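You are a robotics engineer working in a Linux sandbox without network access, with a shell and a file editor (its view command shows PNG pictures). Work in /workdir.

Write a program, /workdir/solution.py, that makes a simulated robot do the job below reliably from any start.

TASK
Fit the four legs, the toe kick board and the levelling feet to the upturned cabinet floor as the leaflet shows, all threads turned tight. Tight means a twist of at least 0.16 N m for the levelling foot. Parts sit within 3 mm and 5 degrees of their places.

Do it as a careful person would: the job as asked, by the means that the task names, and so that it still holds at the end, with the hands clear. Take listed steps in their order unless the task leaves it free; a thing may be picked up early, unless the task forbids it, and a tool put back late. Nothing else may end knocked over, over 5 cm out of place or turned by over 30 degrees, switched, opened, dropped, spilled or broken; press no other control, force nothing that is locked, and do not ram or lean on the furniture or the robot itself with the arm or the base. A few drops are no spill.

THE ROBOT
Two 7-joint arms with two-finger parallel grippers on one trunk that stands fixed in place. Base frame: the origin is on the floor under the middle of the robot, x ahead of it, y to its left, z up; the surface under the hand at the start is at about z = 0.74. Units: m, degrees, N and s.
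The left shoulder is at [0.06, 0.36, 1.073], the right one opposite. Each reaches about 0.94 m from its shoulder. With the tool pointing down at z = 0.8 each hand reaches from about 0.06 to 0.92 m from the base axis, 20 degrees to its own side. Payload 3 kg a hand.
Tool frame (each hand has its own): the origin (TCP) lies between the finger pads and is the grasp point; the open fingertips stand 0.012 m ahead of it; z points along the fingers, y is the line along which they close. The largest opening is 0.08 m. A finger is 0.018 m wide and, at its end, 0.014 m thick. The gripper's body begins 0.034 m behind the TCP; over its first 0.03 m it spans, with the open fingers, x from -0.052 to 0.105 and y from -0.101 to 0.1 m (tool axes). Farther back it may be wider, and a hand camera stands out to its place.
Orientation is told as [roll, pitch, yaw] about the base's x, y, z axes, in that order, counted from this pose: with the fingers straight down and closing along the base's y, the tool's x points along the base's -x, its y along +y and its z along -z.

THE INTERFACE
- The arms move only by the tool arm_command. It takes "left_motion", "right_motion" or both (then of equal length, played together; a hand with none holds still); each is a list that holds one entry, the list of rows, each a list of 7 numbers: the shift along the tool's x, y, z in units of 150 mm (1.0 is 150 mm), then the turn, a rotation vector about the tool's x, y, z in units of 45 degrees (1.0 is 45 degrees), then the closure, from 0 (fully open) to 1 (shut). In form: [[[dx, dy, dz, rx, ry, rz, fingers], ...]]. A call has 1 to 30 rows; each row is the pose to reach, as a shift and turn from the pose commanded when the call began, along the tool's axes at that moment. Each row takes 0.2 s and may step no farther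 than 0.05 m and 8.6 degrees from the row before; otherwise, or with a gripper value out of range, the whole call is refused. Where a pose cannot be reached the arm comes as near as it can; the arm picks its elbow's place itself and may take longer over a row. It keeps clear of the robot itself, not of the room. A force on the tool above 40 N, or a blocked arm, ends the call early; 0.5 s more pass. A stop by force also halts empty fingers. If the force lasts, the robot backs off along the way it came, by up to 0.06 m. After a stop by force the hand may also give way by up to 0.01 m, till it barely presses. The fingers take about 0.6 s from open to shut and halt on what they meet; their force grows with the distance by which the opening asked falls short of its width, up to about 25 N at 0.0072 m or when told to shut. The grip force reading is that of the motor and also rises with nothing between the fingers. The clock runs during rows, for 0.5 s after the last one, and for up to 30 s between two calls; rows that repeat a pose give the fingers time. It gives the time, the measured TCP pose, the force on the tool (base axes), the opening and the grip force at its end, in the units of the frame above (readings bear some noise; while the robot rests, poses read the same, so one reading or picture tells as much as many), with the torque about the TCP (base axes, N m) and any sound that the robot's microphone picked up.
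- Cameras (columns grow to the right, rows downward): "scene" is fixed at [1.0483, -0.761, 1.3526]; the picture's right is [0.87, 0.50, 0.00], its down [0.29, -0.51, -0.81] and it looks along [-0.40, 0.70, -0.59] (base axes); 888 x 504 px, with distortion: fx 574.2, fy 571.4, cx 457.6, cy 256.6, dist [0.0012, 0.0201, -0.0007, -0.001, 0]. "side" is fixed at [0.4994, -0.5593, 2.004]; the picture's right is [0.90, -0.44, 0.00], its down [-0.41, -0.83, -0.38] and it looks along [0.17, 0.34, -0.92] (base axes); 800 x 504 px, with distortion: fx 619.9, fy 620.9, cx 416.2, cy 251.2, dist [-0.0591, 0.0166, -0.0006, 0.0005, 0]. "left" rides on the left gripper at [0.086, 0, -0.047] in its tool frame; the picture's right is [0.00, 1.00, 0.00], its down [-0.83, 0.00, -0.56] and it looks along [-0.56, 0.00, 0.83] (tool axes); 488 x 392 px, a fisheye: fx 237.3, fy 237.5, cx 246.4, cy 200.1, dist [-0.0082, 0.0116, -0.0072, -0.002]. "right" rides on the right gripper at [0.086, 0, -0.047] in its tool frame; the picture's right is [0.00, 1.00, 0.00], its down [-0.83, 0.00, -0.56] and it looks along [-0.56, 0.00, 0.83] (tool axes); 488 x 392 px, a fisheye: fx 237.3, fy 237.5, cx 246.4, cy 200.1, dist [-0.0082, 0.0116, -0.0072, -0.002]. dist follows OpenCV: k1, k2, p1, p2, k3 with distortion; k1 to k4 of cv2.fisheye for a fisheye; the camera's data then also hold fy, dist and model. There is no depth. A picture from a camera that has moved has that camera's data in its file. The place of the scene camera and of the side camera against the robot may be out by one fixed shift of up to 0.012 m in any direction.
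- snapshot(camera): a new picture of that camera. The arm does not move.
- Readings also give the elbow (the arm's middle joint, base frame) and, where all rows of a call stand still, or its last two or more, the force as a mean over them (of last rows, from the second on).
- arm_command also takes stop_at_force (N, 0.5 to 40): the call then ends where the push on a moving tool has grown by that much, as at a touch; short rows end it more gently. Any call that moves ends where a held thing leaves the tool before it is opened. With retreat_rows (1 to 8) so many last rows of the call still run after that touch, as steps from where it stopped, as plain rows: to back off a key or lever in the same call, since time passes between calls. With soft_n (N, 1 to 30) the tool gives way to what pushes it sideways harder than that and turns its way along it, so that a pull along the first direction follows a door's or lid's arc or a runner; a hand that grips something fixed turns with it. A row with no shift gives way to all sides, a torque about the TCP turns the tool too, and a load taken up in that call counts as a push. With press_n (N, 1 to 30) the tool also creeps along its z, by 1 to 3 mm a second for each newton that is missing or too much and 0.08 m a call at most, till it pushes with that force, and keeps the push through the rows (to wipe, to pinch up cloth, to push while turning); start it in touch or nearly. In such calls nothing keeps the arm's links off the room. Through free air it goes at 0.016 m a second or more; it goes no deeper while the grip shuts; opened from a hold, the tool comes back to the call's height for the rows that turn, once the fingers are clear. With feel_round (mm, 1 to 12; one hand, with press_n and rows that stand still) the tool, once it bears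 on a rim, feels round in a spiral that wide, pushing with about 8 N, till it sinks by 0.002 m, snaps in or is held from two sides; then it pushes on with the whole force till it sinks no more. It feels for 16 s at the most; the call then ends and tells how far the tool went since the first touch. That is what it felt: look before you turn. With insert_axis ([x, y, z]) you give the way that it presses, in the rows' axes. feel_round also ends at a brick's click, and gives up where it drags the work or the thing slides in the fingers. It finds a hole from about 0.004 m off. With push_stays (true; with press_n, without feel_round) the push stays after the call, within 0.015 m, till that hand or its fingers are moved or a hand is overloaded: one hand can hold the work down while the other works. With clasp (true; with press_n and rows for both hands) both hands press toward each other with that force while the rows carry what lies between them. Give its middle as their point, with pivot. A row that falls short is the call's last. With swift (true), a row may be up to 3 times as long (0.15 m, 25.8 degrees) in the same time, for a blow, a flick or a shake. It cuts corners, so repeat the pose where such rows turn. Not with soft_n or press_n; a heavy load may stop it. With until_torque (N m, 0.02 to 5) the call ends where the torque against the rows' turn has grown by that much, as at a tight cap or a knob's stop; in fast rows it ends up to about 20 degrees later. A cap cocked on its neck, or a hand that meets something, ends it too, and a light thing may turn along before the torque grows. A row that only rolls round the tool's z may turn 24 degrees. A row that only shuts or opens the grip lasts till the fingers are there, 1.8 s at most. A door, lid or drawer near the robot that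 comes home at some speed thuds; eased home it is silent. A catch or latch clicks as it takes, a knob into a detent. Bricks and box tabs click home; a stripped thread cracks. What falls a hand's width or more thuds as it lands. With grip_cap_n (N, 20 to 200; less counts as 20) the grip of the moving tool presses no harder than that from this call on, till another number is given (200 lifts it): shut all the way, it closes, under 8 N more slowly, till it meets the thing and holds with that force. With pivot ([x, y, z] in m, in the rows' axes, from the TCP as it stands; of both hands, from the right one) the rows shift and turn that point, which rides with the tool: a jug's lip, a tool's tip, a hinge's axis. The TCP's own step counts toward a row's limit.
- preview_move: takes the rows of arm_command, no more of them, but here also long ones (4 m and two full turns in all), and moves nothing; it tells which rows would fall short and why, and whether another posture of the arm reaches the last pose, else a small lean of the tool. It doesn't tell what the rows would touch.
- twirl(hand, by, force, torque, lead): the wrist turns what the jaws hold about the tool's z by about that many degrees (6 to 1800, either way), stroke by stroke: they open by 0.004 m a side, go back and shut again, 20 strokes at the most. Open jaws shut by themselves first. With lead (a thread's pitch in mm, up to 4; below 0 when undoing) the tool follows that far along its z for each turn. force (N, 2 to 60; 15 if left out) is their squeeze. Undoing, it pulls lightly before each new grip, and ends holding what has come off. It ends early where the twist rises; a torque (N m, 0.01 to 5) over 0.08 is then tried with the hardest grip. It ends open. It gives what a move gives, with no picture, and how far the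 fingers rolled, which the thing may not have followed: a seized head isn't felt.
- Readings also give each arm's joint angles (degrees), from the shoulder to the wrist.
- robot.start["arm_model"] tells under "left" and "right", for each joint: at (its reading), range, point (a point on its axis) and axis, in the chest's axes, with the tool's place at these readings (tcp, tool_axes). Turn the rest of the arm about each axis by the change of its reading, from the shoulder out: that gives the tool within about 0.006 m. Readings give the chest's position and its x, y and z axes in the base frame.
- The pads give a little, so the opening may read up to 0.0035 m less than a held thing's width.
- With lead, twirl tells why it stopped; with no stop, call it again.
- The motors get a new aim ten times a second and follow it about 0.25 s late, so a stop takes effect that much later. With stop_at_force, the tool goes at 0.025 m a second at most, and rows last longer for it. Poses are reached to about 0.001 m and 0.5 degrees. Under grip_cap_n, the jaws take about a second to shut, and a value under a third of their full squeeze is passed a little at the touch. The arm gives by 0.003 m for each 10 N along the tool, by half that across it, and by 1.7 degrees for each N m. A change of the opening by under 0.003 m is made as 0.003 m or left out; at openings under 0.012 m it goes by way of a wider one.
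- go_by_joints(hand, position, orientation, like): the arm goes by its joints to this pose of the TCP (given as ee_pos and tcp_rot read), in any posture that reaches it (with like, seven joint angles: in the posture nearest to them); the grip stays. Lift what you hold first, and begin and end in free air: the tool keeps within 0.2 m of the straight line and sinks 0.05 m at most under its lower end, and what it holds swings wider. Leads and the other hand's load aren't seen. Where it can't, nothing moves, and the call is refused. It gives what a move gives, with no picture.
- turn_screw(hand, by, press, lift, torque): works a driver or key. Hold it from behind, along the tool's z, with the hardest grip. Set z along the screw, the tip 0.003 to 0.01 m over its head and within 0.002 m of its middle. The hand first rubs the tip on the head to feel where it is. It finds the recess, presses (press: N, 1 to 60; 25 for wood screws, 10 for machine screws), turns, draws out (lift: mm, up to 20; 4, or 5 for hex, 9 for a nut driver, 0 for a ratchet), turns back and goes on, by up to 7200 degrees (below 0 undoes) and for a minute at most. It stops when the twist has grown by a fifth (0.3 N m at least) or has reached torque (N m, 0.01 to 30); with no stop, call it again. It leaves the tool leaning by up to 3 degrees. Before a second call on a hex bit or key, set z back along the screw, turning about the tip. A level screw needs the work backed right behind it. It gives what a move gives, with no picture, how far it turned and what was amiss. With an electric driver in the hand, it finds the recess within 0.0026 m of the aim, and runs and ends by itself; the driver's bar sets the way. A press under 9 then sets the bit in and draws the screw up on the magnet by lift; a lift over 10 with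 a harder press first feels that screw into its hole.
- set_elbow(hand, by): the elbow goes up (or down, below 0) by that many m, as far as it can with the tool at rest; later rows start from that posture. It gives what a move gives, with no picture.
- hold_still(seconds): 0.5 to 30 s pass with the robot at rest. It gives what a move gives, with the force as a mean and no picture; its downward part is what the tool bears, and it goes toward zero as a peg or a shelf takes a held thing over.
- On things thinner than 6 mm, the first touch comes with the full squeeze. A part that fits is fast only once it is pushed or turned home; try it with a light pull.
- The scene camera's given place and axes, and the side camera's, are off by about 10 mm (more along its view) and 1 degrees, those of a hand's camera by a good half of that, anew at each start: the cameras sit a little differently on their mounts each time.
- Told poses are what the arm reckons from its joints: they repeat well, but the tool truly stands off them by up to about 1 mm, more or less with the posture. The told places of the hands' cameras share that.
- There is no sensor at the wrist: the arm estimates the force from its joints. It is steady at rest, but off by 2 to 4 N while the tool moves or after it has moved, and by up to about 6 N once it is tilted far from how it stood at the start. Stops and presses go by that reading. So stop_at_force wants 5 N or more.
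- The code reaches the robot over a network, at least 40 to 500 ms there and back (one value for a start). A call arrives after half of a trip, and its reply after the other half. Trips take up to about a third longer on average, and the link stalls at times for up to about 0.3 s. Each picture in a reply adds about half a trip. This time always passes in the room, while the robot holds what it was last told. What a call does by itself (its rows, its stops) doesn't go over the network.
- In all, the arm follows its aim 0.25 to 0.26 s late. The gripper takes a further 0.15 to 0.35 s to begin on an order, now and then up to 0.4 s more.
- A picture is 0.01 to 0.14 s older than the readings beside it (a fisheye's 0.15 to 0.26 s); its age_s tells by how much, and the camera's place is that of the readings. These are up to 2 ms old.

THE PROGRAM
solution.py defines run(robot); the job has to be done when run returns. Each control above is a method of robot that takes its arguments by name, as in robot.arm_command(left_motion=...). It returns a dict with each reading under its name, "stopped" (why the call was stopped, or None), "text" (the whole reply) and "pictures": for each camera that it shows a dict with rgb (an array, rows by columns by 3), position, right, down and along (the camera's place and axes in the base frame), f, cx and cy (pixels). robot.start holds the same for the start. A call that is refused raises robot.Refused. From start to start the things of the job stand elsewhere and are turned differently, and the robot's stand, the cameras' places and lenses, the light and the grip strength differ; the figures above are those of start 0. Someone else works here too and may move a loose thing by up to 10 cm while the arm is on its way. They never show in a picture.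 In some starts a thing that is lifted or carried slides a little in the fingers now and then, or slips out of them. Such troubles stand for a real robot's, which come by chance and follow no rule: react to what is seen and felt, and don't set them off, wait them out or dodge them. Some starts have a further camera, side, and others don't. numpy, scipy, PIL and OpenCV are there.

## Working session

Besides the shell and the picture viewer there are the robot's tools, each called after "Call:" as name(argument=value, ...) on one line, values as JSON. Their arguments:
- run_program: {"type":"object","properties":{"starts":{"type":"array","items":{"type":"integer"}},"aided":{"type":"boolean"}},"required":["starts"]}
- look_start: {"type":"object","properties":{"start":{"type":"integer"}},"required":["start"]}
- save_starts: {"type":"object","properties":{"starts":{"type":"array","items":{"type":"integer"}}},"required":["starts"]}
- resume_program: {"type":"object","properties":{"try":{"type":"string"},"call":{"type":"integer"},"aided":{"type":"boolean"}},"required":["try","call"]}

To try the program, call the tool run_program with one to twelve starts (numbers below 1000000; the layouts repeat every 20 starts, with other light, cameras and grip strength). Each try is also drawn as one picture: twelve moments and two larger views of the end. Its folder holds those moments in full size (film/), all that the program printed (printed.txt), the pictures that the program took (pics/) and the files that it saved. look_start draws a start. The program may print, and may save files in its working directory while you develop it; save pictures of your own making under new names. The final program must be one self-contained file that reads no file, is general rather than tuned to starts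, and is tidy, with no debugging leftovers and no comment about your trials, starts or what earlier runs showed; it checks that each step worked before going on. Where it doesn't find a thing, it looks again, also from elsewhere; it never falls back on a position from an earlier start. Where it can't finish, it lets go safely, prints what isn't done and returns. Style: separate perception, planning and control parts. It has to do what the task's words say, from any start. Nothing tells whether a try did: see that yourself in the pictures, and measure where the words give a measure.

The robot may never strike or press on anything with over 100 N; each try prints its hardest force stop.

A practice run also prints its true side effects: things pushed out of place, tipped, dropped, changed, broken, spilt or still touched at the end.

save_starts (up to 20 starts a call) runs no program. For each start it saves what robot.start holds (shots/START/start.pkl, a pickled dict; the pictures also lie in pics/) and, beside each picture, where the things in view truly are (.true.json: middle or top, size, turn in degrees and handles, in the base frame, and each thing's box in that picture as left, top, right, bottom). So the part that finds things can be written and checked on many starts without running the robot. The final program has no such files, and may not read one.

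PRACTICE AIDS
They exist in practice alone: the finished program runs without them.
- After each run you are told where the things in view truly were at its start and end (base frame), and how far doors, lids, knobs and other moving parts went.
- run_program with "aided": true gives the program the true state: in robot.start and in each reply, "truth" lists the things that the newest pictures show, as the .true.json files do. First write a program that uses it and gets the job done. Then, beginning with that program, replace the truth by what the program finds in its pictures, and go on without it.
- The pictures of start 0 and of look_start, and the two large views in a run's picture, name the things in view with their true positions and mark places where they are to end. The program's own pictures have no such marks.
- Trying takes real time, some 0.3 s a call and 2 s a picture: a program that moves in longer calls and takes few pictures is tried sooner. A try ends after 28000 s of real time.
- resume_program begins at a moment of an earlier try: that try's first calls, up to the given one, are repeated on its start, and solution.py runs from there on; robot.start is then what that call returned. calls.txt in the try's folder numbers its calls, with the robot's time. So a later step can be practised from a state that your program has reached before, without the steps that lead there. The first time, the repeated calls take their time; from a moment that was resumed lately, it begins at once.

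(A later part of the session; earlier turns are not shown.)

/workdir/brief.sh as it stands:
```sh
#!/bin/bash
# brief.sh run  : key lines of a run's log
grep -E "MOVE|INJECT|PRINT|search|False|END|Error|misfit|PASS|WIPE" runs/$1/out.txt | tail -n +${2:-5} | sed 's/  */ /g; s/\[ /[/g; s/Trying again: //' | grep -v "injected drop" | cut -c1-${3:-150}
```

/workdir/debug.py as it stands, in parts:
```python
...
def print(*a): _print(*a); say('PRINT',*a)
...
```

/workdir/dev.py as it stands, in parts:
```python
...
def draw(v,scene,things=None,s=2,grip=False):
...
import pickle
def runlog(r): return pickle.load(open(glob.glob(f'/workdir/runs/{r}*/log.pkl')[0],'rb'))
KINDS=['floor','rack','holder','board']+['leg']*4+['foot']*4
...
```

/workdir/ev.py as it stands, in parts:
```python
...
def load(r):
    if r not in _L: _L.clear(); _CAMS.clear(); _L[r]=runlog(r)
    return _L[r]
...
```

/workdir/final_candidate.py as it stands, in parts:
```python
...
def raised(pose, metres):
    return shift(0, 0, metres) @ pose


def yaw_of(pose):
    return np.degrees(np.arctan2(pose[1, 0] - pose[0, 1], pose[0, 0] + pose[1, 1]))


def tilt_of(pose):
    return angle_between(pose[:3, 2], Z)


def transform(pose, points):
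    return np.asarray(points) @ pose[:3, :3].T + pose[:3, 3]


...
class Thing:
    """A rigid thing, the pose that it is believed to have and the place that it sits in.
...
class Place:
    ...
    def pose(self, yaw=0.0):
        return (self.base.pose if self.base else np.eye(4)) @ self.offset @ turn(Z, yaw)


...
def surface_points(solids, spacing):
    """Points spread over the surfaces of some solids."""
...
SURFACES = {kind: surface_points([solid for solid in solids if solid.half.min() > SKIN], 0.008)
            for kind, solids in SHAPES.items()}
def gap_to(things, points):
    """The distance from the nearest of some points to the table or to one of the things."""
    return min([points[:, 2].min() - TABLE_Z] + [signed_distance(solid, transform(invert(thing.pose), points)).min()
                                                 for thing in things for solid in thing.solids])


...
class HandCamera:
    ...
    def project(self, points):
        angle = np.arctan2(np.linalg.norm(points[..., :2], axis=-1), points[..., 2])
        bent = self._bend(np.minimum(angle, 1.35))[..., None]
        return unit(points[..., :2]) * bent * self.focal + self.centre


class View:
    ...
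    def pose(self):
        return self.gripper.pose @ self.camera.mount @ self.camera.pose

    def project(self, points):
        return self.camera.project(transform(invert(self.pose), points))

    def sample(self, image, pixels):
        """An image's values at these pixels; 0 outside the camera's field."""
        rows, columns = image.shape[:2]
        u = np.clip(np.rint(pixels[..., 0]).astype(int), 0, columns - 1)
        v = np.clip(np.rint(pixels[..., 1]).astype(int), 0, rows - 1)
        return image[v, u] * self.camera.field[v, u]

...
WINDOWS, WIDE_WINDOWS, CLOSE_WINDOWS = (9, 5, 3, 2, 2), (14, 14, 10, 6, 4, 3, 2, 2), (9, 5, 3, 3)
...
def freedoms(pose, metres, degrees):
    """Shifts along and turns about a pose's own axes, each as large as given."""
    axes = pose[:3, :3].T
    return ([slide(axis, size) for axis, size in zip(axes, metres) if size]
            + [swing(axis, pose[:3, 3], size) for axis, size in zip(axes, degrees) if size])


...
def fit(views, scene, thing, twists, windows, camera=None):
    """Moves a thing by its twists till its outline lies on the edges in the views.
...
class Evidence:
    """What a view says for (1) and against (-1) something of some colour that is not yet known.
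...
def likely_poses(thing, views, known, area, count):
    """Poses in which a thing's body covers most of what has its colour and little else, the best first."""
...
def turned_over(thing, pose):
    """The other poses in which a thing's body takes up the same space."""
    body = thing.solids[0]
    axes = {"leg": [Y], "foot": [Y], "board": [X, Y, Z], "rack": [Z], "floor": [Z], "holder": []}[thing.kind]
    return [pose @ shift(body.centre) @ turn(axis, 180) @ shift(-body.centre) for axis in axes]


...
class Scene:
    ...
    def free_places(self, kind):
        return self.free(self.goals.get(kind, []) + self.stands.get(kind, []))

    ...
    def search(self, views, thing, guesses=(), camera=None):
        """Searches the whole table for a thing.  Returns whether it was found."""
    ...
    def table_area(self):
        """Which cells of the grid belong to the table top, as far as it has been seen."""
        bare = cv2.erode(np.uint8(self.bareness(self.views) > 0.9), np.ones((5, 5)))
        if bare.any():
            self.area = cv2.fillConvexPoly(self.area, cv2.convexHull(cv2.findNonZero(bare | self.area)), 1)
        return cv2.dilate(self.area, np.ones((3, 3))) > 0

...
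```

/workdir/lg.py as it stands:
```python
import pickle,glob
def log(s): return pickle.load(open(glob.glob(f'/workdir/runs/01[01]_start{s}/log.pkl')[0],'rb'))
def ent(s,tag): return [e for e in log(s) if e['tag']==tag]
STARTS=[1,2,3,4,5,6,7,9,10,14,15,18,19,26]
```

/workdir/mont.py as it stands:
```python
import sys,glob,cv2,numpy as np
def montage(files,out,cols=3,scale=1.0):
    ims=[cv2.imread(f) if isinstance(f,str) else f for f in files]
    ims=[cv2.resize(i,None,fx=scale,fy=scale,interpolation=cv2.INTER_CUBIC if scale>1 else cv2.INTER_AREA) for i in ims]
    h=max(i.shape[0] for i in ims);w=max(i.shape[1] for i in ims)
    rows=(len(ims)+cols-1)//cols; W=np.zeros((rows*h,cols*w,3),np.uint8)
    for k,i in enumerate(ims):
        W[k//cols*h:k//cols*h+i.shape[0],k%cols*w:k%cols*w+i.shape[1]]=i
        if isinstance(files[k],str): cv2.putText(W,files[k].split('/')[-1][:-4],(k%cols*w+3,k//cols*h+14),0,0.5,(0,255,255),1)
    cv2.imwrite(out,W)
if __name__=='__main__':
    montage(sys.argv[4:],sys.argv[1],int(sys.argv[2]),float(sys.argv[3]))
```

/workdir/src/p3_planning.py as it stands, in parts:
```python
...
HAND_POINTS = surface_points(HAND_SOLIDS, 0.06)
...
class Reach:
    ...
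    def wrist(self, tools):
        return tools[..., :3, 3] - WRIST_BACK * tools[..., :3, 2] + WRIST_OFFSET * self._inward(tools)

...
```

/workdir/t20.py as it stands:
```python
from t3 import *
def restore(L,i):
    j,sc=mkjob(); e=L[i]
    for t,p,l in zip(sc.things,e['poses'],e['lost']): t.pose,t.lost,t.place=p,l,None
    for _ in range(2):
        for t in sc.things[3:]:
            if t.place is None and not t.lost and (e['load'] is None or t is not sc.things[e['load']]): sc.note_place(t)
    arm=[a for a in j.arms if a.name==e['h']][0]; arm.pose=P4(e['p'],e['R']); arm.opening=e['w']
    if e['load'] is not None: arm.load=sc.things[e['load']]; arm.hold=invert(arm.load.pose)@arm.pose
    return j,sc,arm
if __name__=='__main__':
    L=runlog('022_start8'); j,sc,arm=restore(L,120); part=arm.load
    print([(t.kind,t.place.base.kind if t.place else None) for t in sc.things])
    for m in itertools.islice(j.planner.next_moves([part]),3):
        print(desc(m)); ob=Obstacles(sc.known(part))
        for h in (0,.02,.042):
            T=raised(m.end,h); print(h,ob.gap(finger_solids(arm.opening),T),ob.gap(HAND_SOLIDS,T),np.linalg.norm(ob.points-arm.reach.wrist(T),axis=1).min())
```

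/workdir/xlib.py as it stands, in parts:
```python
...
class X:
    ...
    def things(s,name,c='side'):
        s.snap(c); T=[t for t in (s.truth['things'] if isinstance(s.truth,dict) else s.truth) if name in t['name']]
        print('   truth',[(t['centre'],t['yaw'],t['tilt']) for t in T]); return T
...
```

```bash
cd /workdir && python - <<'EOF'
from dev import *
import mont
def raw(L,i): return cv2.resize((255*(L[i]['pic']['rgb']/255.)**.8).astype('uint8'),None,fx=.9,fy=.9)[...,::-1].copy()
L0=runlog('036_start0'); L1=runlog('036_start1')
mont.montage([raw(L0,i) for i in (102,103,104,105)]+[raw(L1,i) for i in (59,60,61,62)],'pics/m.png',4,.85)
EOF
./brief.sh 036_start17 5 150 | head -12; ./brief.sh 036_start3 5 150 | grep -v misfit | sed -n '/INJECT board/,+12p'; grep -A14 "MOVE call 385" runs/036_start3/out.txt | cut -c1-220
```

```text
 86.7 v11 search rack True q0.94/10 [759. 99.8 770.1] y0.0 t0.1 
 112.2 v15 search board True q0.89/19 [759.8 -473.8 794.4] err[-0.2 -0.8 0.4] y179.6/180 t0.1/0 
 112.2 v15 search holder True q0.92/4 [759.4 -501.8 740.2] y179.6 t0.0 
 112.2 MOVE call 38 floor right cost 0.25 [690.5 -296.9 778.4] tilt 0 roll -43 -> [620.9 -312.9 778.2] tilt 0 roll -50 table
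 137.8 MOVE call 48 leg right cost 0.02 [658.9 133.4 818. ] tilt 0 roll -55 -> [622.7 -312.7 828.2] tilt 0 roll -20 floor
 158.1 PRINT the leg left the fingers
 177.3 v23 search leg True q-1.00/0 [697.3 -267. 775.3] err[-0.7 -2. 0.3] y-164.0/1 t89.4/90 
 177.3 MOVE call 72 leg right cost 7.41 [697.5 -287. 775.5] tilt 29 roll 53 -> [622. -313.3 828.4] tilt 60 roll -68 floor
 237.2 MOVE call 112 leg right cost 0.82 [727.3 132.8 818.5] tilt 10 roll -52 -> [772.4 -316.5 827.5] tilt 10 roll -17 floor
 253.2 INJECT leg 5 29 [699.8 44. 880.5]
 276.6 v37 search leg False q0.30/15 [699.5 43.9 860.7] err[-95.5 -91.1 62.7] y0.5/-90 t0.2/0 
 298.9 v41 search leg False q0.88/15 [699.5 43.9 860.7] err[-95.5 -91.1 62.7] y0.5/-90 t0.2/0 
 374.1 INJECT board 7 25 [770.9 -443.9 957.7]
 393.6 v58 search board True q0.92/20 [760.7 -591.5 774.9] err[1.7 2.5 0.9] y-176.3/-177 t90.0/90 
 418.0 v62 search board True q0.90/18 [758.4 -592.4 774.8] err[-0.6 1.6 0.8] y-176.4/-177 t90.2/90 
 418.0 MOVE call 204 board right cost 11.84 [653.8 -601.2 787. ] tilt 60 roll -101 -> [632.8 -810.9 784.5] tilt 35 roll -31 table
 445.3 MOVE LAY [632.8 -810.9 784.5] tilt 5
 474.6 v67 refit rack False q0.67/1 [754.5 105.3 770.2] y0.3 t0.0
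 474.6 v67 search board True q0.80/20 [675.7 -714.3 765. ] err[-1.3 0.7 -0. ] y-116.8/-118 t35.8/36 
 474.6 MOVE call 226 board right cost 2.51 [681.3 -717.3 804.1] tilt 27 roll 50 -> [813.2 -193.6 828.1] tilt 0 roll 30 floor
 496.2 MOVE LAY [746.5 -706.2 803.1] tilt 145
 533.7 v73 refit rack False q0.74/1 [754.5 105.3 770.2] y0.3 t0.0
 533.7 v73 search board True q0.85/20 [752.6 -697.3 774.6] err[-1.4 0.7 0.6] y-29.9/-31 t89.7/90 
 533.7 MOVE call 249 board right cost 11.93 [662.6 -643.1 786.7] tilt 60 roll 22 -> [632.8 -669.1 784.5] tilt 35 roll 33 table
 557.4 MOVE LAY [632.8 -669.1 784.5] tilt 5
 865.6 MOVE call 385 board right cost 21.25 [ 869.1 -651.   785.3] tilt 60 roll 94 -> [ 652.8 -810.9  784.5] tilt 35 roll -33 table
 877.9     386 arm_command {} [0.8688, -0.6537, 0.8401] F [-1.2, -2.7, 0.2] w 0.0667 ['hardest press of base, trunk or arm so far: 44 N', 'stops so far: 6']
 877.9   v108 refit board True q0.98/1 [ 818.6 -741.3  774.6] err[-0.4  2.7  0.6] y60.3/59 t90.3/90
 879.6     388 arm_command {} [0.8704, -0.6524, 0.8412] F [-3.0, -2.1, 1.2] w 0.0667 ['hardest press of base, trunk or arm so far: 44 N', 'stops so far: 6']
 883.2     389 arm_command {'stop_at_force': 10} [0.8691, -0.651, 0.812] F [-1.2, -1.8, 1.2] w 0.0667 ['hardest press of base, trunk or arm so far: 44 N', 'stops so far: 6']
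 885.9     390 arm_command {'stop_at_force': 10} [0.8701, -0.6494, 0.7936] F [-1.3, -1.1, 1.0] w 0.0667 ['the right forearm leant on something, up to 16 N', 'hardest press of base, trunk or arm so far: 44 N', 'stops so f
 887.3     391 arm_command {'stop_at_force': 12} [0.8716, -0.6489, 0.7956] F [-2.6, -2.2, 0.9] w 0.0667 ['the right forearm leant on something, up to 30 N', 'hardest press of base, trunk or arm so far: 44 N', 'stops so f
 887.3 PRINT Trying again: the fingers did not get round the board
 888.5     392 arm_command {} [0.8723, -0.6489, 0.7966] F [-2.1, -3.5, 0.4] w 0.0796 ['the right forearm leant on something, up to 20 N', 'hardest press of base, trunk or arm so far: 44 N', 'stops so far: 8']
 890.4     393 arm_command {} [0.8721, -0.6495, 0.849] F [-0.6, -1.9, -0.5] w 0.0796 ['the right forearm leant on something, up to 13 N', 'hardest press of base, trunk or arm so far: 44 N', 'stops so far: 8']
 890.4 FIND board
 895.3     394 arm_command {} [0.8236, -0.66, 0.8915] F [-1.1, 0.1, 1.8] w 0.0796 ['hardest press of base, trunk or arm so far: 44 N', 'stops so far: 8']
 899.9     395 arm_command {} [0.7787, -0.6712, 0.9294] F [1.8, 0.9, 1.3] w 0.0796 ['hardest press of base, trunk or arm so far: 44 N', 'stops so far: 8']
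 904.0     397 arm_command {} [0.7502, -0.7068, 0.9908] F [1.1, -0.5, 3.4] w 0.0796 ['hardest press of base, trunk or arm so far: 44 N', 'stops so far: 8']
 906.8     399 arm_command {} [0.6744, -0.6683, 0.95] F [0.3, -0.9, 3.0] w 0.0796 ['hardest press of base, trunk or arm so far: 44 N', 'stops so far: 8']
```

View /workdir/pics/m.png

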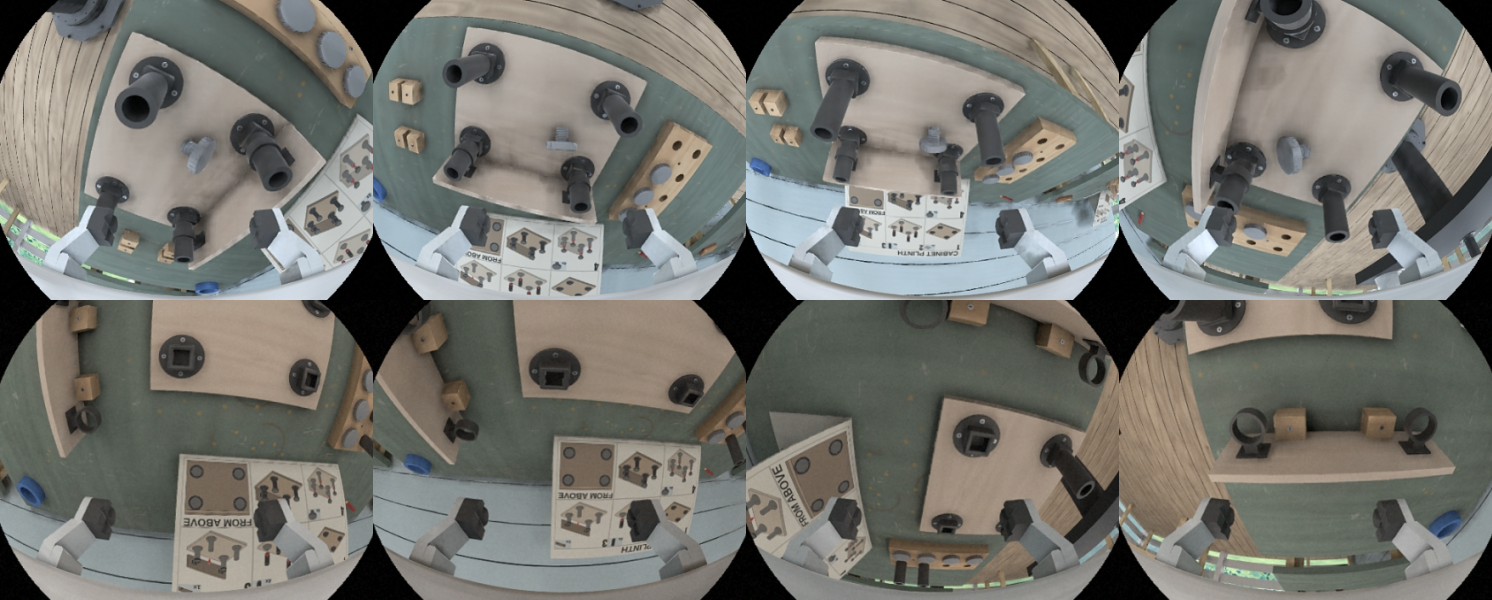

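```bash
cd /workdir && sed -i "s#def runlog(r): return pickle.load(open(glob.glob(f'/workdir/runs/{r}\*/log.pkl')\[0\],'rb'))#def runlog(r): return pickle.load(open(sorted(glob.glob(f'/workdir/runs/{r}*/log.pkl'),key=len)[0],'rb'))#" dev.py && sed -n 1,125p src/p2_perception.py; cat t3.py | head -30
```

```text
# =============================================================================================
# Perception
# =============================================================================================

# Colours against the table top's, as logarithms: brightness, red over blue, green over both.
# Each has its usual value and the range of its brightness from shade to gloss.
Colour = namedtuple("Colour", "usual darkest brightest")
COLOURS = {
    "table": Colour((0.0, 0.0, 0.0), -0.7, 0.3),
    "wood": Colour((0.35, 0.22, -0.09), -0.3, 0.95),
    "oak": Colour((0.3, 0.47, -0.065), -0.5, 0.6),
    "grey": Colour((0.0, -0.01, -0.10), -0.4, 0.35),
    "black": Colour((-0.75, 0.02, -0.10), -2.0, -0.2),
    "hollow": Colour((-1.3, 0.02, -0.10), -3.0, -0.6),
    "hole": Colour((-0.9, 0.4, -0.07), -2.5, -0.4),
    "gripper": Colour((0.7, 0.0, -0.10), 0.5, 1.2),
}
COLOUR_NAMES = list(COLOURS)
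USUAL_COLOURS = np.array([colour.usual for colour in COLOURS.values()])
COLOUR_AXES = np.array([[1 / 3, 1 / 3, 1 / 3], [1, 0, -1], [-0.5, 1, -0.5]])
COLOUR_WEIGHTS = np.array([1.0, 1.6, 3.5])
USUAL_LEVELS = np.exp(USUAL_COLOURS @ np.linalg.inv(COLOUR_AXES).T)
BRIGHTNESS_RANGES = np.array([colour[1:] for colour in COLOURS.values()])
TABLE, BLACK, GRIPPER = map(COLOUR_NAMES.index, ("table", "black", "gripper"))


def told_pose(picture):
    pose = shift(picture["position"])
    pose[:3, :3] = Rotation.from_matrix(
        np.column_stack([picture["right"], picture["down"], picture["along"]])).as_matrix()
    return pose


class HandCamera:
    """A fisheye camera on a gripper.  Its pose is how it is found to sit against its told mount."""

    def __init__(self, picture, tool):
        self.focal = np.array([picture["f"], picture["fy"]])
        self.centre = np.array([picture["cx"], picture["cy"]])
        self.distortion = np.asarray(picture["dist"], float)
        self.mount, self.pose = invert(tool) @ told_pose(picture), np.eye(4)
        rows, columns = picture["rgb"].shape[:2]
        self.pixel_rays = self._rays(np.dstack(np.meshgrid(np.arange(columns), np.arange(rows))))
        rim = cv2.blur(picture["rgb"].max(axis=2), (5, 5)) <= 6
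        rim &= angle_between(self.pixel_rays, Z) > 45
        self.field = cv2.erode(np.uint8(~rim), np.ones((13, 13), np.uint8), borderValue=0) > 0

    def _bend(self, angle):
        return angle * np.polyval([*self.distortion[::-1], 1], angle ** 2)

    def _rays(self, pixels):
        flat = (pixels - self.centre) / self.focal
        angles = np.linspace(0, 1.35, 200)
        angle = np.interp(np.linalg.norm(flat, axis=-1), self._bend(angles), angles)[..., None]
        return np.concatenate([unit(flat) * np.sin(angle), np.cos(angle)], axis=-1)

    def project(self, points):
        angle = np.arctan2(np.linalg.norm(points[..., :2], axis=-1), points[..., 2])
        bent = self._bend(np.minimum(angle, 1.35))[..., None]
        return unit(points[..., :2]) * bent * self.focal + self.centre


class View:
    """One picture of a hand camera, its colours set against the table top's."""

    def __init__(self, camera, picture, opening):
        self.camera, self.opening = camera, opening
        self.told_tool = told_pose(picture) @ invert(camera.mount)
        self.gripper = Thing("gripper", self.told_tool, finger_solids(opening) + HAND_SOLIDS[:2])
        rgb = picture["rgb"].astype(np.float32) + 4
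        smooth = np.log(cv2.GaussianBlur(rgb, (0, 0), 1.2))
        table = self._table_colour(smooth)
        self.tones = np.float32((smooth - table) @ COLOUR_AXES.T)
        greenness = np.clip(-self.tones[..., 2] / USUAL_COLOURS[BLACK, 2] + 1, 0, 1)
        self.layers = np.float32(np.dstack([cv2.GaussianBlur(rgb, (0, 0), 0.6) / np.exp(table), greenness]))

    def _table_colour(self, log_rgb):
        """The table top is the greenest of the large surfaces under the camera."""
        downward = self.camera.pixel_rays @ self.pose[2, :3] < -0.45
        pixels = log_rgb[self.camera.field & downward]
        green = pixels @ COLOUR_AXES[2]
        return np.median(pixels[green > np.percentile(green, 95) - 0.04], axis=0)

    @property
    def pose(self):
        return self.gripper.pose @ self.camera.mount @ self.camera.pose

    def project(self, points):
        return self.camera.project(transform(invert(self.pose), points))

    def sample(self, image, pixels):
        """An image's values at these pixels; 0 outside the camera's field."""
        rows, columns = image.shape[:2]
        u = np.clip(np.rint(pixels[..., 0]).astype(int), 0, columns - 1)
        v = np.clip(np.rint(pixels[..., 1]).astype(int), 0, rows - 1)
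        return image[v, u] * self.camera.field[v, u]

    def likeness(self, name):
        """For each pixel, from 0 to 1, how well it has this colour."""
        usual, darkest, brightest = COLOURS[name]
        light = self.tones[..., 0]
        off = np.maximum(np.maximum(darkest - light, light - brightest), 0) / 0.12
        grain = 1 + np.maximum(-light - 0.4, 0)
        hue, table_hue = (np.sum(((self.tones[..., 1:] - centre) / (0.09, 0.04)) ** 2, axis=-1) / grain ** 2
                          for centre in (usual[1:], 0))
        return np.exp(-0.5 * (off ** 2 + hue + 2 * np.maximum(hue - table_hue, 0)))

    def expected(self, things):
        """For each pixel, the colour and the depth that it would have if the things were as believed."""
        rays = self.camera.pixel_rays[::2, ::2]
        colours, _, depth = cast(things + [self.gripper], self.pose[:3, 3],
                                 rays.reshape(-1, 3) @ self.pose[:3, :3].T)
        size = self.tones.shape[1::-1]
        return [cv2.resize(np.float32(image).reshape(rays.shape[:2]), size, interpolation=cv2.INTER_NEAREST)
                for image in (colours, depth)]


# ---- What a camera would see

def entry_depths(solid, origin, rays):
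    """How far along each ray a solid is entered (all in its thing's frame); inf for a miss."""
    start = origin - solid.centre
    rays = np.where(np.abs(rays) < 1e-9, 1e-9, rays)
# offline planner coverage for stray parts
from dev import *
import sys,pickle
class R: start=pickle.load(open('shots/0/start.pkl','rb'))
def mkjob():
    j=Job(R); sc=j.scene; sc.floor.pose=upright([.70,-.21,.758],-90); sc.rack.pose=upright([.76,.1,.77]); sc.holder.pose=upright([.76,-.5,.74],180)
    for t in sc.things: t.lost=False
    for ps in(sc.legs,sc.feet,[sc.board]):
        for p,pl in zip(ps,sc.stands[ps[0].kind]): p.pose,p.place=pl.pose(),pl
    P=table_points(CELL); sc.area=np.uint8(P[...,0]>.56)
    sc.bareness=lambda v: np.zeros(sc.area.shape)
    return j,sc
def put(sc,part,k):
    pl=sc.goals[part.kind][k]; part.pose,part.place=pl.pose(),pl
def desc(m):
    if m is None: return 'NONE'
    a,b=m.start,m.end
    w='DRAG' if isinstance(m,Drag) else (m.place.base.kind if m.place.base else ('rough' if m.grasp.opening>=.068 and not any(m.grasp.hold is g.hold for g in TABLE_GRASPS[m.part.kind]) else 'table'))
    if w=='table': w+=f'{tilt_of(m.place.pose()):.0f}'
    return f"{w} {m.arm.name} tilt {angle_between(a[:3,2],-Z):.0f}->{angle_between(b[:3,2],-Z):.0f} to {np.round(b[:3,3]*1e3)}"
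ORDER=[2,3,0,1]
def sample(rng,kind):
    j,sc=mkjob(); k=rng.integers(4)
    G=sc.goals['leg']; order=np.argsort([g.pose()[0,3]+g.pose()[1,3]*3 for g in G])
    if kind=='leg':
        for i in range(k): put(sc,sc.legs[i],order[i])
        part=sc.legs[k]
    else:
        for i in range(4): put(sc,sc.legs[i],order[i])
        part=sc.board
```

```bash
cd /workdir && cat > t30.py <<'EOF'
# replay a failed search:  t30.py RUN last_view_index thing_index
from t20 import *
def replay(run,i,k,verbose=True,L=None):
    L=L or runlog(run); j,sc,arm=restore(L,i); th=sc.things[k]; del sc.bareness
    sc.area[:]=0
    for a in list(range(0,16))+list(range(i-15,i+1)):
        sc.views.append(rv(L,a))
        if a%4==3: sc.table_area()
    views=[rv(L,a) for a in range(i-3,i+1)]
    return L,j,sc,th,views
if __name__=='__main__':
    run,i,k=sys.argv[1],int(sys.argv[2]),int(sys.argv[3])
    L,j,sc,th,views=replay(run,i,k)
    print([t for t in L[i]['truth'] if th.kind in t['name']][0].keys()); print([(t['centre'],t['yaw'],t['tilt']) for t in L[i]['truth'] if th.kind in t['name']])
    known=sc.known(th); trial=Thing(th.kind,None,th.solids)
    poses=likely_poses(trial,views,known,sc.table_area(),4)
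    poses+=[o for p in poses for o in turned_over(th,p)]
    best=None
    for p in poses:
        trial.pose=p; q=fit(views,known,trial,freedoms(p,[.005]*3,[6]*3),WIDE_WINDOWS)
        bodies=[Thing(o.kind,o.pose,o.solids[:1]) for o in known]
        print(p[:3,3]*1e3,'->',trial.pose[:3,3]*1e3,f'y{yaw_of(trial.pose):.0f} t{tilt_of(trial.pose):.0f} q{q:.2f} gap {1e3*gap_to(known,transform(trial.pose,SURFACES[th.kind])):.1f} pen {1e3*gap_to(bodies,transform(trial.pose,surface_points(trial.solids[:1],.008))):.1f}')
        if best is None or q>best[0]: best=q,trial.pose
    trial.pose=best[1]
    ims=[draw(v,known+[trial],[trial],s=.8) for v in views]
    for v in views:
        e=Evidence(v,known,th.solids[0].colour,sc.table_area()).image
        ims.append(cv2.resize(cv2.cvtColor(np.uint8((e+1)*127),cv2.COLOR_GRAY2BGR),None,fx=.8,fy=.8))
    mont.montage(ims,'pics/m.png',4,.9)
    for t in L[i]['truth']:
        if th.kind in t['name']: print([np.round(v.sample(v.tones[...,0],v.project(np.array(t['centre']))),2) for v in views],[ [np.round(v.sample(v.tones[...,c],v.project(np.array(t['centre']))),3) for c in (1,2)] for v in views])
EOF
python t30.py 036_start0 105 8 2>&1 | sed 's/np.float32//g' | cut -c1-200
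```

```text
dict_keys(['name', 'centre', 'size', 'yaw', 'tilt', 'foot_top_z'])
[([0.711, -0.159, 0.775], -94.0, 56), ([0.725, 0.065, 0.765], -90.0, 0), ([0.795, 0.065, 0.765], -90.0, 0), ([0.865, 0.065, 0.765], -90.0, 0)]
[ 720.36 -154.03  777.59] -> [ 719.94 -155.53  773.77] y-41 t39 q0.41 gap -7.4 pen 0.9
[ 717.37 -155.8   774.69] -> [ 717.28 -158.19  781.67] y67 t162 q0.33 gap 3.4 pen 3.4
[ 717.47 -155.73  780.96] -> [ 713.59 -158.94  784.17] y-18 t149 q0.32 gap 2.1 pen 2.1
[ 718.02 -157.18  771.66] -> [ 719.37 -158.98  777.52] y-104 t72 q0.29 gap -4.0 pen -4.0
[ 715.03 -161.87  788.3 ] -> [ 714.28 -163.01  783.75] y155 t137 q0.33 gap -0.9 pen -0.9
[ 718.31 -159.26  760.84] -> [ 719.13 -161.57  768.09] y168 t14 q0.29 gap -8.8 pen 5.1
[ 725.21 -152.86  769.28] -> [ 720.24 -155.53  772.05] y64 t32 q0.35 gap -8.9 pen 1.7
[ 706.82 -149.22  775.61] -> [ 707.04 -150.61  780.82] y37 t103 q0.24 gap -4.5 pen -4.5
[(0.36), (-0.11), (-0.06), (0.6)] [[(-0.023), (-0.1)], [(-0.004), (-0.094)], [(-0.01), (-0.093)], [(-0.038), (-0.108)]]
[(0.46), (0.27), (-0.33), (0.28)] [[(-0.051), (-0.096)], [(-0.025), (-0.095)], [(0.083), (-0.09)], [(-0.008), (-0.108)]]
[(0.4), (0.27), (0.04), (-0.17)] [[(-0.054), (-0.097)], [(-0.025), (-0.096)], [(0.014), (-0.096)], [(-0.008), (-0.103)]]
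[(0.41), (-0.43), (-0.35), (0.8)] [[(-0.042), (-0.098)], [(0.051), (-0.084)], [(0.169), (-0.086)], [(0.165), (-0.098)]]
```

View /workdir/pics/m.png

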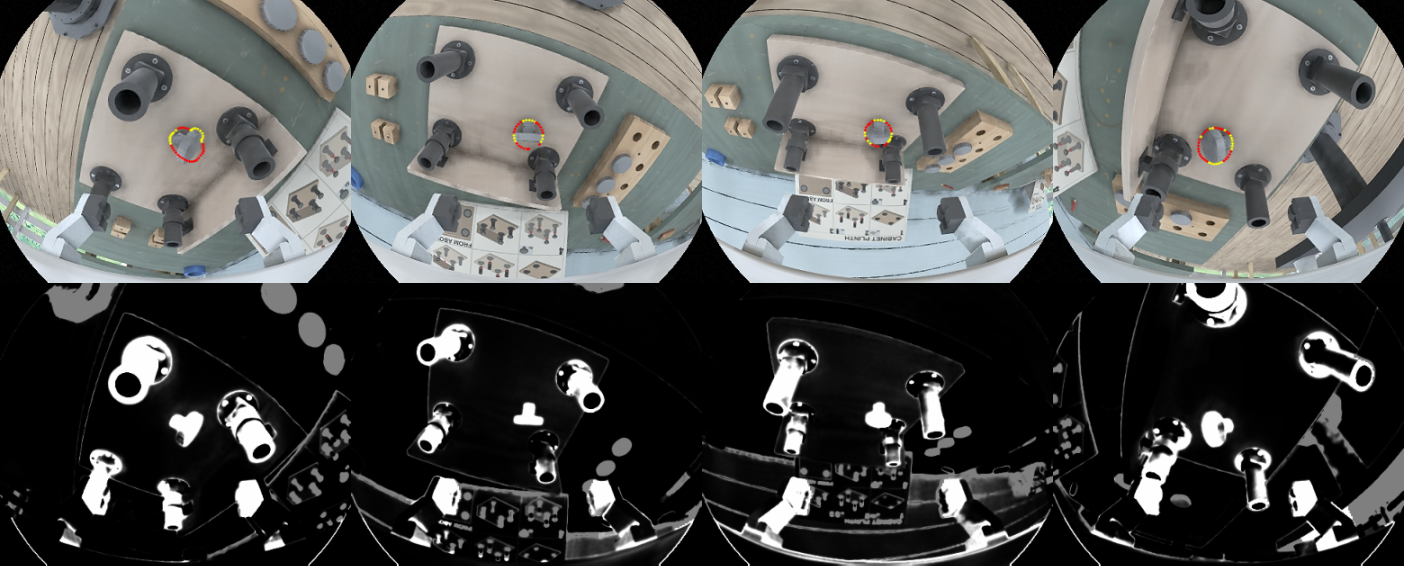

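```bash
cd /workdir && python t30.py 036_start1 62 3 2>&1 | sed 's/np.float32//g' | cut -c1-200 | sed -n 2,18p; ./brief.sh 036_start1 5 150 | grep -B1 -A1 "INJECT board"
```

```text
[([0.795, -0.32, 0.788], -124.0, 28)]
[ 815.47 -334.73  798.68] -> [ 815.58 -333.9   800.62] y-124 t152 q0.59 gap -6.5 pen -6.5
[ 800.6  -358.4   799.32] -> [ 794.29 -365.81  800.75] y-124 t28 q0.50 gap -6.1 pen -6.1
[ 838.16 -302.28  801.47] -> [ 838.31 -300.09  800.34] y-124 t28 q0.49 gap -6.2 pen -6.2
[ 855.89 -275.83  800.35] -> [ 852.95 -278.56  801.17] y56 t151 q0.45 gap -9.1 pen -6.5
[ 815.47 -334.73  798.68] -> [ 815.66 -333.69  800.51] y-124 t28 q0.88 gap -6.4 pen -6.4
[ 815.47 -334.73  798.68] -> [ 815.6  -333.89  800.61] y56 t28 q0.59 gap -6.5 pen -6.5
[ 815.47 -334.73  798.68] -> [ 815.6  -333.82  800.6 ] y56 t152 q0.82 gap -6.5 pen -6.5
[ 800.6  -358.4   799.32] -> [ 799.71 -357.76  800.82] y-124 t152 q0.49 gap -6.2 pen -6.2
[ 800.6  -358.4   799.32] -> [ 795.26 -364.37  800.78] y56 t152 q0.51 gap -6.2 pen -6.2
[ 800.6  -358.4   799.32] -> [ 799.64 -357.89  800.84] y56 t28 q0.49 gap -6.1 pen -6.1
[ 838.16 -302.28  801.47] -> [ 835.41 -304.39  800.65] y-124 t152 q0.47 gap -6.3 pen -6.3
[ 838.16 -302.28  801.47] -> [ 838.35 -300.02  800.4 ] y56 t152 q0.49 gap -6.2 pen -6.2
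[ 838.16 -302.28  801.47] -> [ 833.59 -307.16  800.7 ] y56 t28 q0.49 gap -6.4 pen -6.4
[ 855.89 -275.83  800.35] -> [ 857.86 -271.26  801.1 ] y56 t29 q0.42 gap -6.6 pen -6.6
[ 855.89 -275.83  800.35] -> [ 852.5  -278.72  800.18] y-124 t28 q0.47 gap -8.6 pen -5.6
[ 855.89 -275.83  800.35] -> [ 856.38 -273.77  801.35] y-124 t151 q0.41 gap -6.8 pen -6.8
 428.3 MOVE call 211 board right cost 0.16 [760.3 -499.7 817.2] tilt 0 roll -33 -> [820.1 -216.5 828.2] tilt 0 roll 34 floor
 446.1 INJECT board 13 24 [796. -330.8 958.6]
 466.8 v62 search board False q0.88/20 [773.6 -314.4 933.7] err[-21.4 5.6 145.7] y-125.8/-124 t0.6/28 
```

View /workdir/pics/m.png

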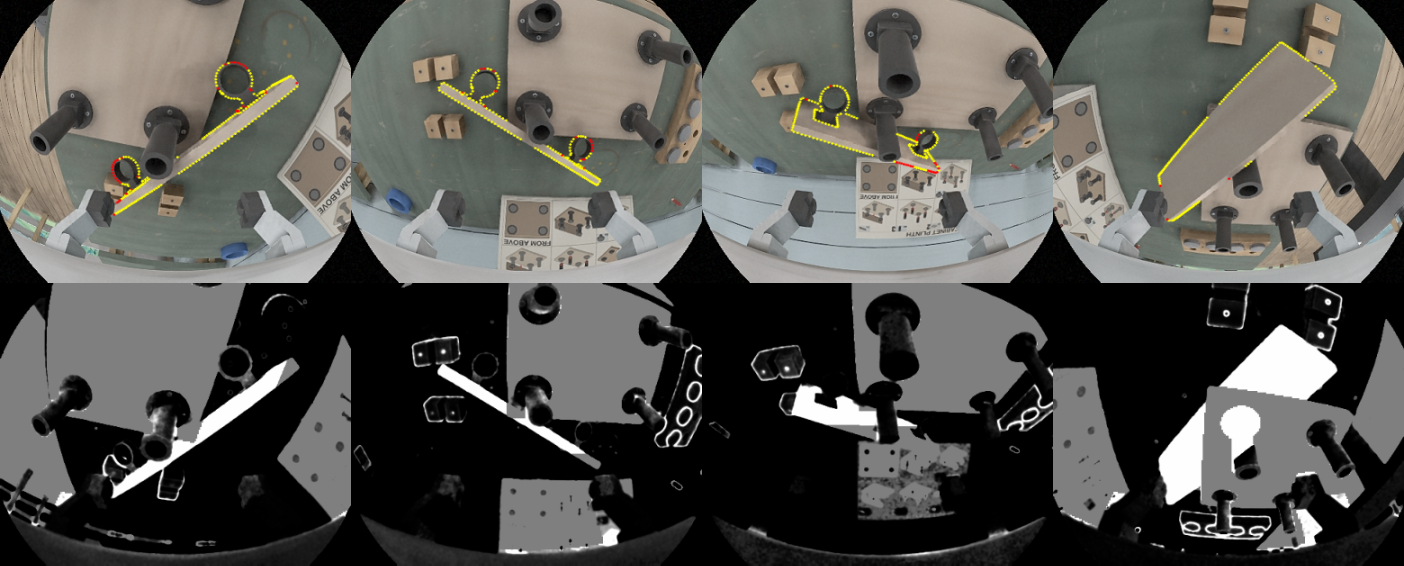

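```bash
cd /workdir && cat > t31.py <<'EOF'
# benchmark of searches for fallen parts in all logs that carry truth
from t30 import *
import re,os,multiprocessing as mp
CEN={'leg':(0,0,.028),'foot':(0,0,-.0053),'board':(0,-.028,0)}
def cases():
    out=[]
    for f in sorted(glob.glob('runs/*/out.txt')):
        run=f.split('/')[1]
        if int(run[:3])<19 or not os.path.exists(f'runs/{run}/log.pkl'): continue
        txt=open(f).read(); ids=[]
        for blk in txt.split('FIND ')[1:]:
            m=re.findall(r'v(\d+) search (leg|foot|board) \w+ \S+ (.*)',blk)[:3]
            ids+=[(int(a),k) for a,k,r in m if int(a)>19 and 'err' in r]
        if ids: out.append((run,ids))
    return out
def work(c):
    run,ids=c; L=runlog(run); res=[]
    for i,kind in ids:
        if 'lost' not in L[i]: continue
        ks=[k for k in range(12) if KINDS[k]==kind and L[i]['lost'][k]]
        if not ks: continue
        _,j,sc,th,views=replay(run,i,ks[0],L=L)
        others=[transform(t.pose,CEN[kind]) for t in sc.known(th) if t.kind==kind]
        T=[t for a in range(i-3,i+1) for t in L[a]['truth'] if kind in t['name'] and t['centre'][2]>.7 and all(np.linalg.norm(o-t['centre'])>.012 for o in others)]
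        t0=time.process_time(); ok=sc.search(views,th,[p.pose() for p in sc.free_places(kind)]+[th.pose]); dt=time.process_time()-t0
        if ok and T:
            e=np.linalg.norm(transform(th.pose,CEN[kind])-T[-1]['centre']); tl=tilt_of(th.pose); dtl=min(abs(tl-T[-1]['tilt']),abs(180-tl-T[-1]['tilt']) if kind=='board' else 99)
            r='ok' if e<.006 and dtl<10 else 'WRONG'
        else: r='FALSE' if ok else ('miss' if T else 'none')
        res.append((run,i,ks[0],kind,r,dt,(T[-1]['centre'],T[-1]['tilt']) if T else None))
    return res
if __name__=='__main__':
    with mp.Pool(os.cpu_count()) as p: R=sum(p.map(work,cases(),1),[])
    print(Counter((r[3],r[4]) for r in R),'mean s',np.mean([r[5] for r in R]).round(1))
    for r in R:
        if r[4] not in('ok','none'): print(*r[:5],r[6])
EOF
nproc; time OMP_NUM_THREADS=1 python t31.py 2>&1 | tail -50
python - <<'EOF'
from t20 import *
L=runlog('036_start3'); j,sc,arm=restore(L,108); T=raised(arm.pose,-.05)
print('tool z',T[:3,2],'x',T[:3,0],'wrist',arm.reach.wrist(T),'hand x max',transform(T,HAND_POINTS)[:,0].max())
print([ (t['name'],t['centre'],t['size'],t['yaw']) for t in L[108]['truth'] if 'leaf' in t['name']] or {t['name'] for e in L for t in e['truth']})
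import json
for s in range(0,20):
    for f in glob.glob(f'shots/{s}/pics/*scene.true.json'):
        d=json.load(open(f)); d=d if isinstance(d,list) else d.get('things',d)
        print(s,[(t.get('middle',t.get('centre')),t.get('size')) for t in d if 'leaf' in t['name']],end='; ')
EOF
```

```text
2
Still running in the background as job /tmp/bash_jobs.1000/4cf7124c159c (pid 10088).
```

```bash
cat /tmp/bash_jobs.1000/4cf7124c159c/stdout | cut -c1-900; tail -5 /tmp/bash_jobs.1000/4cf7124c159c/stderr
```

```text
2
multiprocessing.pool.RemoteTraceback: 
"""
Traceback (most recent call last):
  File "/workdir/t31.py", line 25, in work
    t0=time.process_time(); ok=sc.search(views,th,[p.pose() for p in sc.free_places(kind)]+[th.pose]); dt=time.process_time()-t0
                               ~~~~~~~~~^^^^^^^^^^^^^^^^^^^^^^^^^^^^^^^^^^^^^^^^^^^^^^^^^^^^^^^^^^^^^
  File "/workdir/src/p2_perception.py", line 643, in search
    if best_fit(trial, poses + list(guesses), views, known, camera) < FOUND:
       ~~~~~~~~^^^^^^^^^^^^^^^^^^^^^^^^^^^^^^^^^^^^^^^^^^^^^^^^^^^^
  File "/workdir/src/p2_perception.py", line 477, in best_fit
    return attempt(poses[0] if len(poses) == 1 else max(poses, key=attempt))
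                                                    ~~~^^^^^^^^^^^^^^^^^^^^
  File "/workdir/src/p2_perception.py", line 475, in attempt
    twists = leeway(thing) if thing.kind in STANDING_HEIGHT else freedoms(pose, [0.005] * 3, [6] * 3)
                                                                 ~~~~~~~~^^^^^^^^^^^^^^^^^^^^^^^^^^^^
  File "/workdir/src/p2_perception.py", line 293, in freedoms
    axes = pose[:3, :3].T
           ~~~~^^^^^^^^
TypeError: 'NoneType' object is not subscriptable
"""

The above exception was the direct cause of the following exception:

Traceback (most recent call last):
  File "/workdir/t31.py", line 33, in <module>
    with mp.Pool(os.cpu_count()) as p: R=sum(p.map(work,cases(),1),[])
                                             ~~~~~^^^^^^^^^^^^^^^^
TypeError: 'NoneType' object is not subscriptable
tool z [ 0.76 -0.43 -0.49] x [ 0.43 -0.24  0.87] wrist [ 0.66 -0.6   0.83] hand x max 0.9020214820033232
{'cabinet floor', 'levelling foot', 'cabinet leg', 'blue tape roll', 'flat pencil', 'toe kick board', 'leaflet'}
0 []; 1 []; 2 []; 3 []; 4 []; 5 []; 6 []; 7 []; 8 []; 9 []; 10 []; 11 []; 12 []; 13 []; 14 []; 15 []; 16 []; 17 []; 18 []; 19 []; 

real	11m0.953s
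user	21m31.414s
sys	0m6.196s
```

```bash
cd /workdir && python - <<'EOF'
s=open('t31.py').read()
s=s.replace("blk)[:3]","blk)[:2]").replace("if not ks: continue","if not ks or L[i]['poses'][ks[0]] is None: continue")
s=s.replace("        _,j,sc,th,views=replay","        key=(kind,str(sorted(str(np.round(t['centre'],2)) for t in L[i]['truth'] if kind in t['name'])))\n        if key in seen: continue\n        seen.add(key)\n        _,j,sc,th,views=replay").replace("res=[]\n","res=[]; seen=set()\n")
open('t31.py','w').write(s)
EOF
(OMP_NUM_THREADS=1 python t31.py > t31_base.txt 2>&1 &) ; sleep 5; cat t16.py; cat t18.py; sed -n 30,60p t3.py
```

```text
from t3 import *
def flat(seed,tip):
    rng=np.random.default_rng(seed); j,sc=mkjob()
    for i in range(4): put(sc,sc.legs[i],i)
    part=sc.board; part.place=None; others=sc.known(part)
    while True:
        xy=rng.uniform((.62,-.66),(.9,-.25))
        P=on_table('board',shift(*xy,0)@turn(Z,rng.choice([rng.uniform(0,360),rng.normal(0,15),rng.normal(180,15)]))@turn(X,tip))
        for h in (0,.018,.032):
            Q=raised(P,h+.0005); pts=transform(Q,SURFACES['board'])
            sup={0:None,.018:sc.floor,.032:sc.holder}[h]
            if gap_to(others,pts)>0 and (sup is None or min(signed_distance(so,transform(invert(sup.pose),pts.mean(0)*[1,1,0]+[0,0,.74+h])) for so in sup.solids)<(.04 if h>.02 else 1e-4)): part.pose=raised(P,h); return j,sc,part

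def chain(j,sc,part,n=6):
    out=[]
    for _ in range(n):
        t0=time.time(); strays=[k for k,ps in sc.stages.items() if any(p.place is None for p in ps)]
        kind=strays[0] if strays else part.kind
        m=next(j.planner.next_moves(sc.loose(kind)),None)
        if m is None: return out+['NONE']
        out.append(('CLEAR '+m.part.kind+' ' if m.part is not part else '')+desc(m)+f' {time.time()-t0:.0f}s')
        p=m.part
        if isinstance(m,Drag):
            j.planner.failed_tools.append(m.start); p.pose=shift(m.end[:3,3]-m.start[:3,3])@p.pose
        elif m.place.base: p.pose,p.place=m.place.pose(m.yaw),m.place
        else:
            P=m.place.pose(m.yaw); p.place=None; t=tilt_of(m.place.pose()); 
            for a,h,b in RESTS[p.kind]:
                if abs(t-abs(a))<.01 and abs(a)!=abs(b): P=on_table(p.kind,m.place.pose()@turn(X,b-a)@turn(Z,m.yaw))
            p.pose=P
        if part.place is not None: return out
    return out+['LONG']
if __name__=='__main__':
  for seed in range(int(sys.argv[2]),int(sys.argv[3])):
    j,sc,part=flat(seed,int(sys.argv[1]))
    print(seed,np.round(part.pose[:3,3]*1e3),round(yaw_of(part.pose)),' | '.join(chain(j,sc,part)).replace(' right','').replace('. ',' '),flush=True)
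from t16 import *
for seed in (range(int(sys.argv[2]),int(sys.argv[3])) if len(sys.argv)>3 else eval(sys.argv[2])):
    j,sc,part,k=sample(np.random.default_rng(seed),sys.argv[1]); head=f"{seed} k{k} {np.round(part.pose[:3,3]*1e3)} t{tilt_of(part.pose):.0f} h{np.degrees(np.arctan2(part.pose[1,2],part.pose[0,2])):.0f} "
    c=chain(j,sc,part,9)
    print(head.replace('. ',' '),' | '.join(x.split(' to ')[0].replace('tilt ','').replace('right','R').replace('left','L')+(' '+x.split()[-1] if x[-1]=='s' and int(x.split()[-1][:-1])>5 else '') for x in c),flush=True)
        part=sc.board
        if kind=='foot':
            put(sc,sc.board,0)
            for i in range(k): put(sc,sc.feet[i],i)
            part=sc.feet[k]
    part.place=None; others=sc.known(part)
    while True:
        xy=rng.uniform((.58,-.4),(.88,.12)) if kind!='board' else rng.uniform((.65,-.6),(.9,-.2))
        tip={'leg':[90,90,90,0],'foot':[56,56,180],'board':[-90,36,144]}[kind]
        P=on_table(kind,shift(*xy,0)@turn(Z,rng.uniform(0,360))@turn(X,rng.choice(tip))@turn(Z,rng.uniform(0,360)*(kind!='board')))
        for h in (0,.018,.03):
            Q=raised(P,h+.0005); pts=transform(Q,SURFACES[kind])
            sup={0:None,.018:sc.floor,.03:sc.rack}[h]
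            if gap_to(others,pts)>0 and (sup is None or signed_distance(sup.solids[0],transform(invert(sup.pose),pts.mean(0)*[1,1,0]+[0,0,.74+h]))<1e-4): part.pose=raised(P,h); return j,sc,part,k
if __name__=='__main__':
    kind=sys.argv[1]
    for seed in range(int(sys.argv[2]),int(sys.argv[3])):
        j,sc,part,k=sample(np.random.default_rng(seed),kind); t0=time.time()
        loose=sc.loose(kind)
        m=next(j.planner.next_moves(loose),None)

        print(seed,k,np.round(part.pose[:3,3]*1e3),f't{tilt_of(part.pose):.0f} h{np.degrees(np.arctan2(part.pose[1,2],part.pose[0,2])):.0f}',('CLEAR '+m.part.kind if m and m.part is not part else ''),desc(m),f'{time.time()-t0:.0f}s',flush=True)
```

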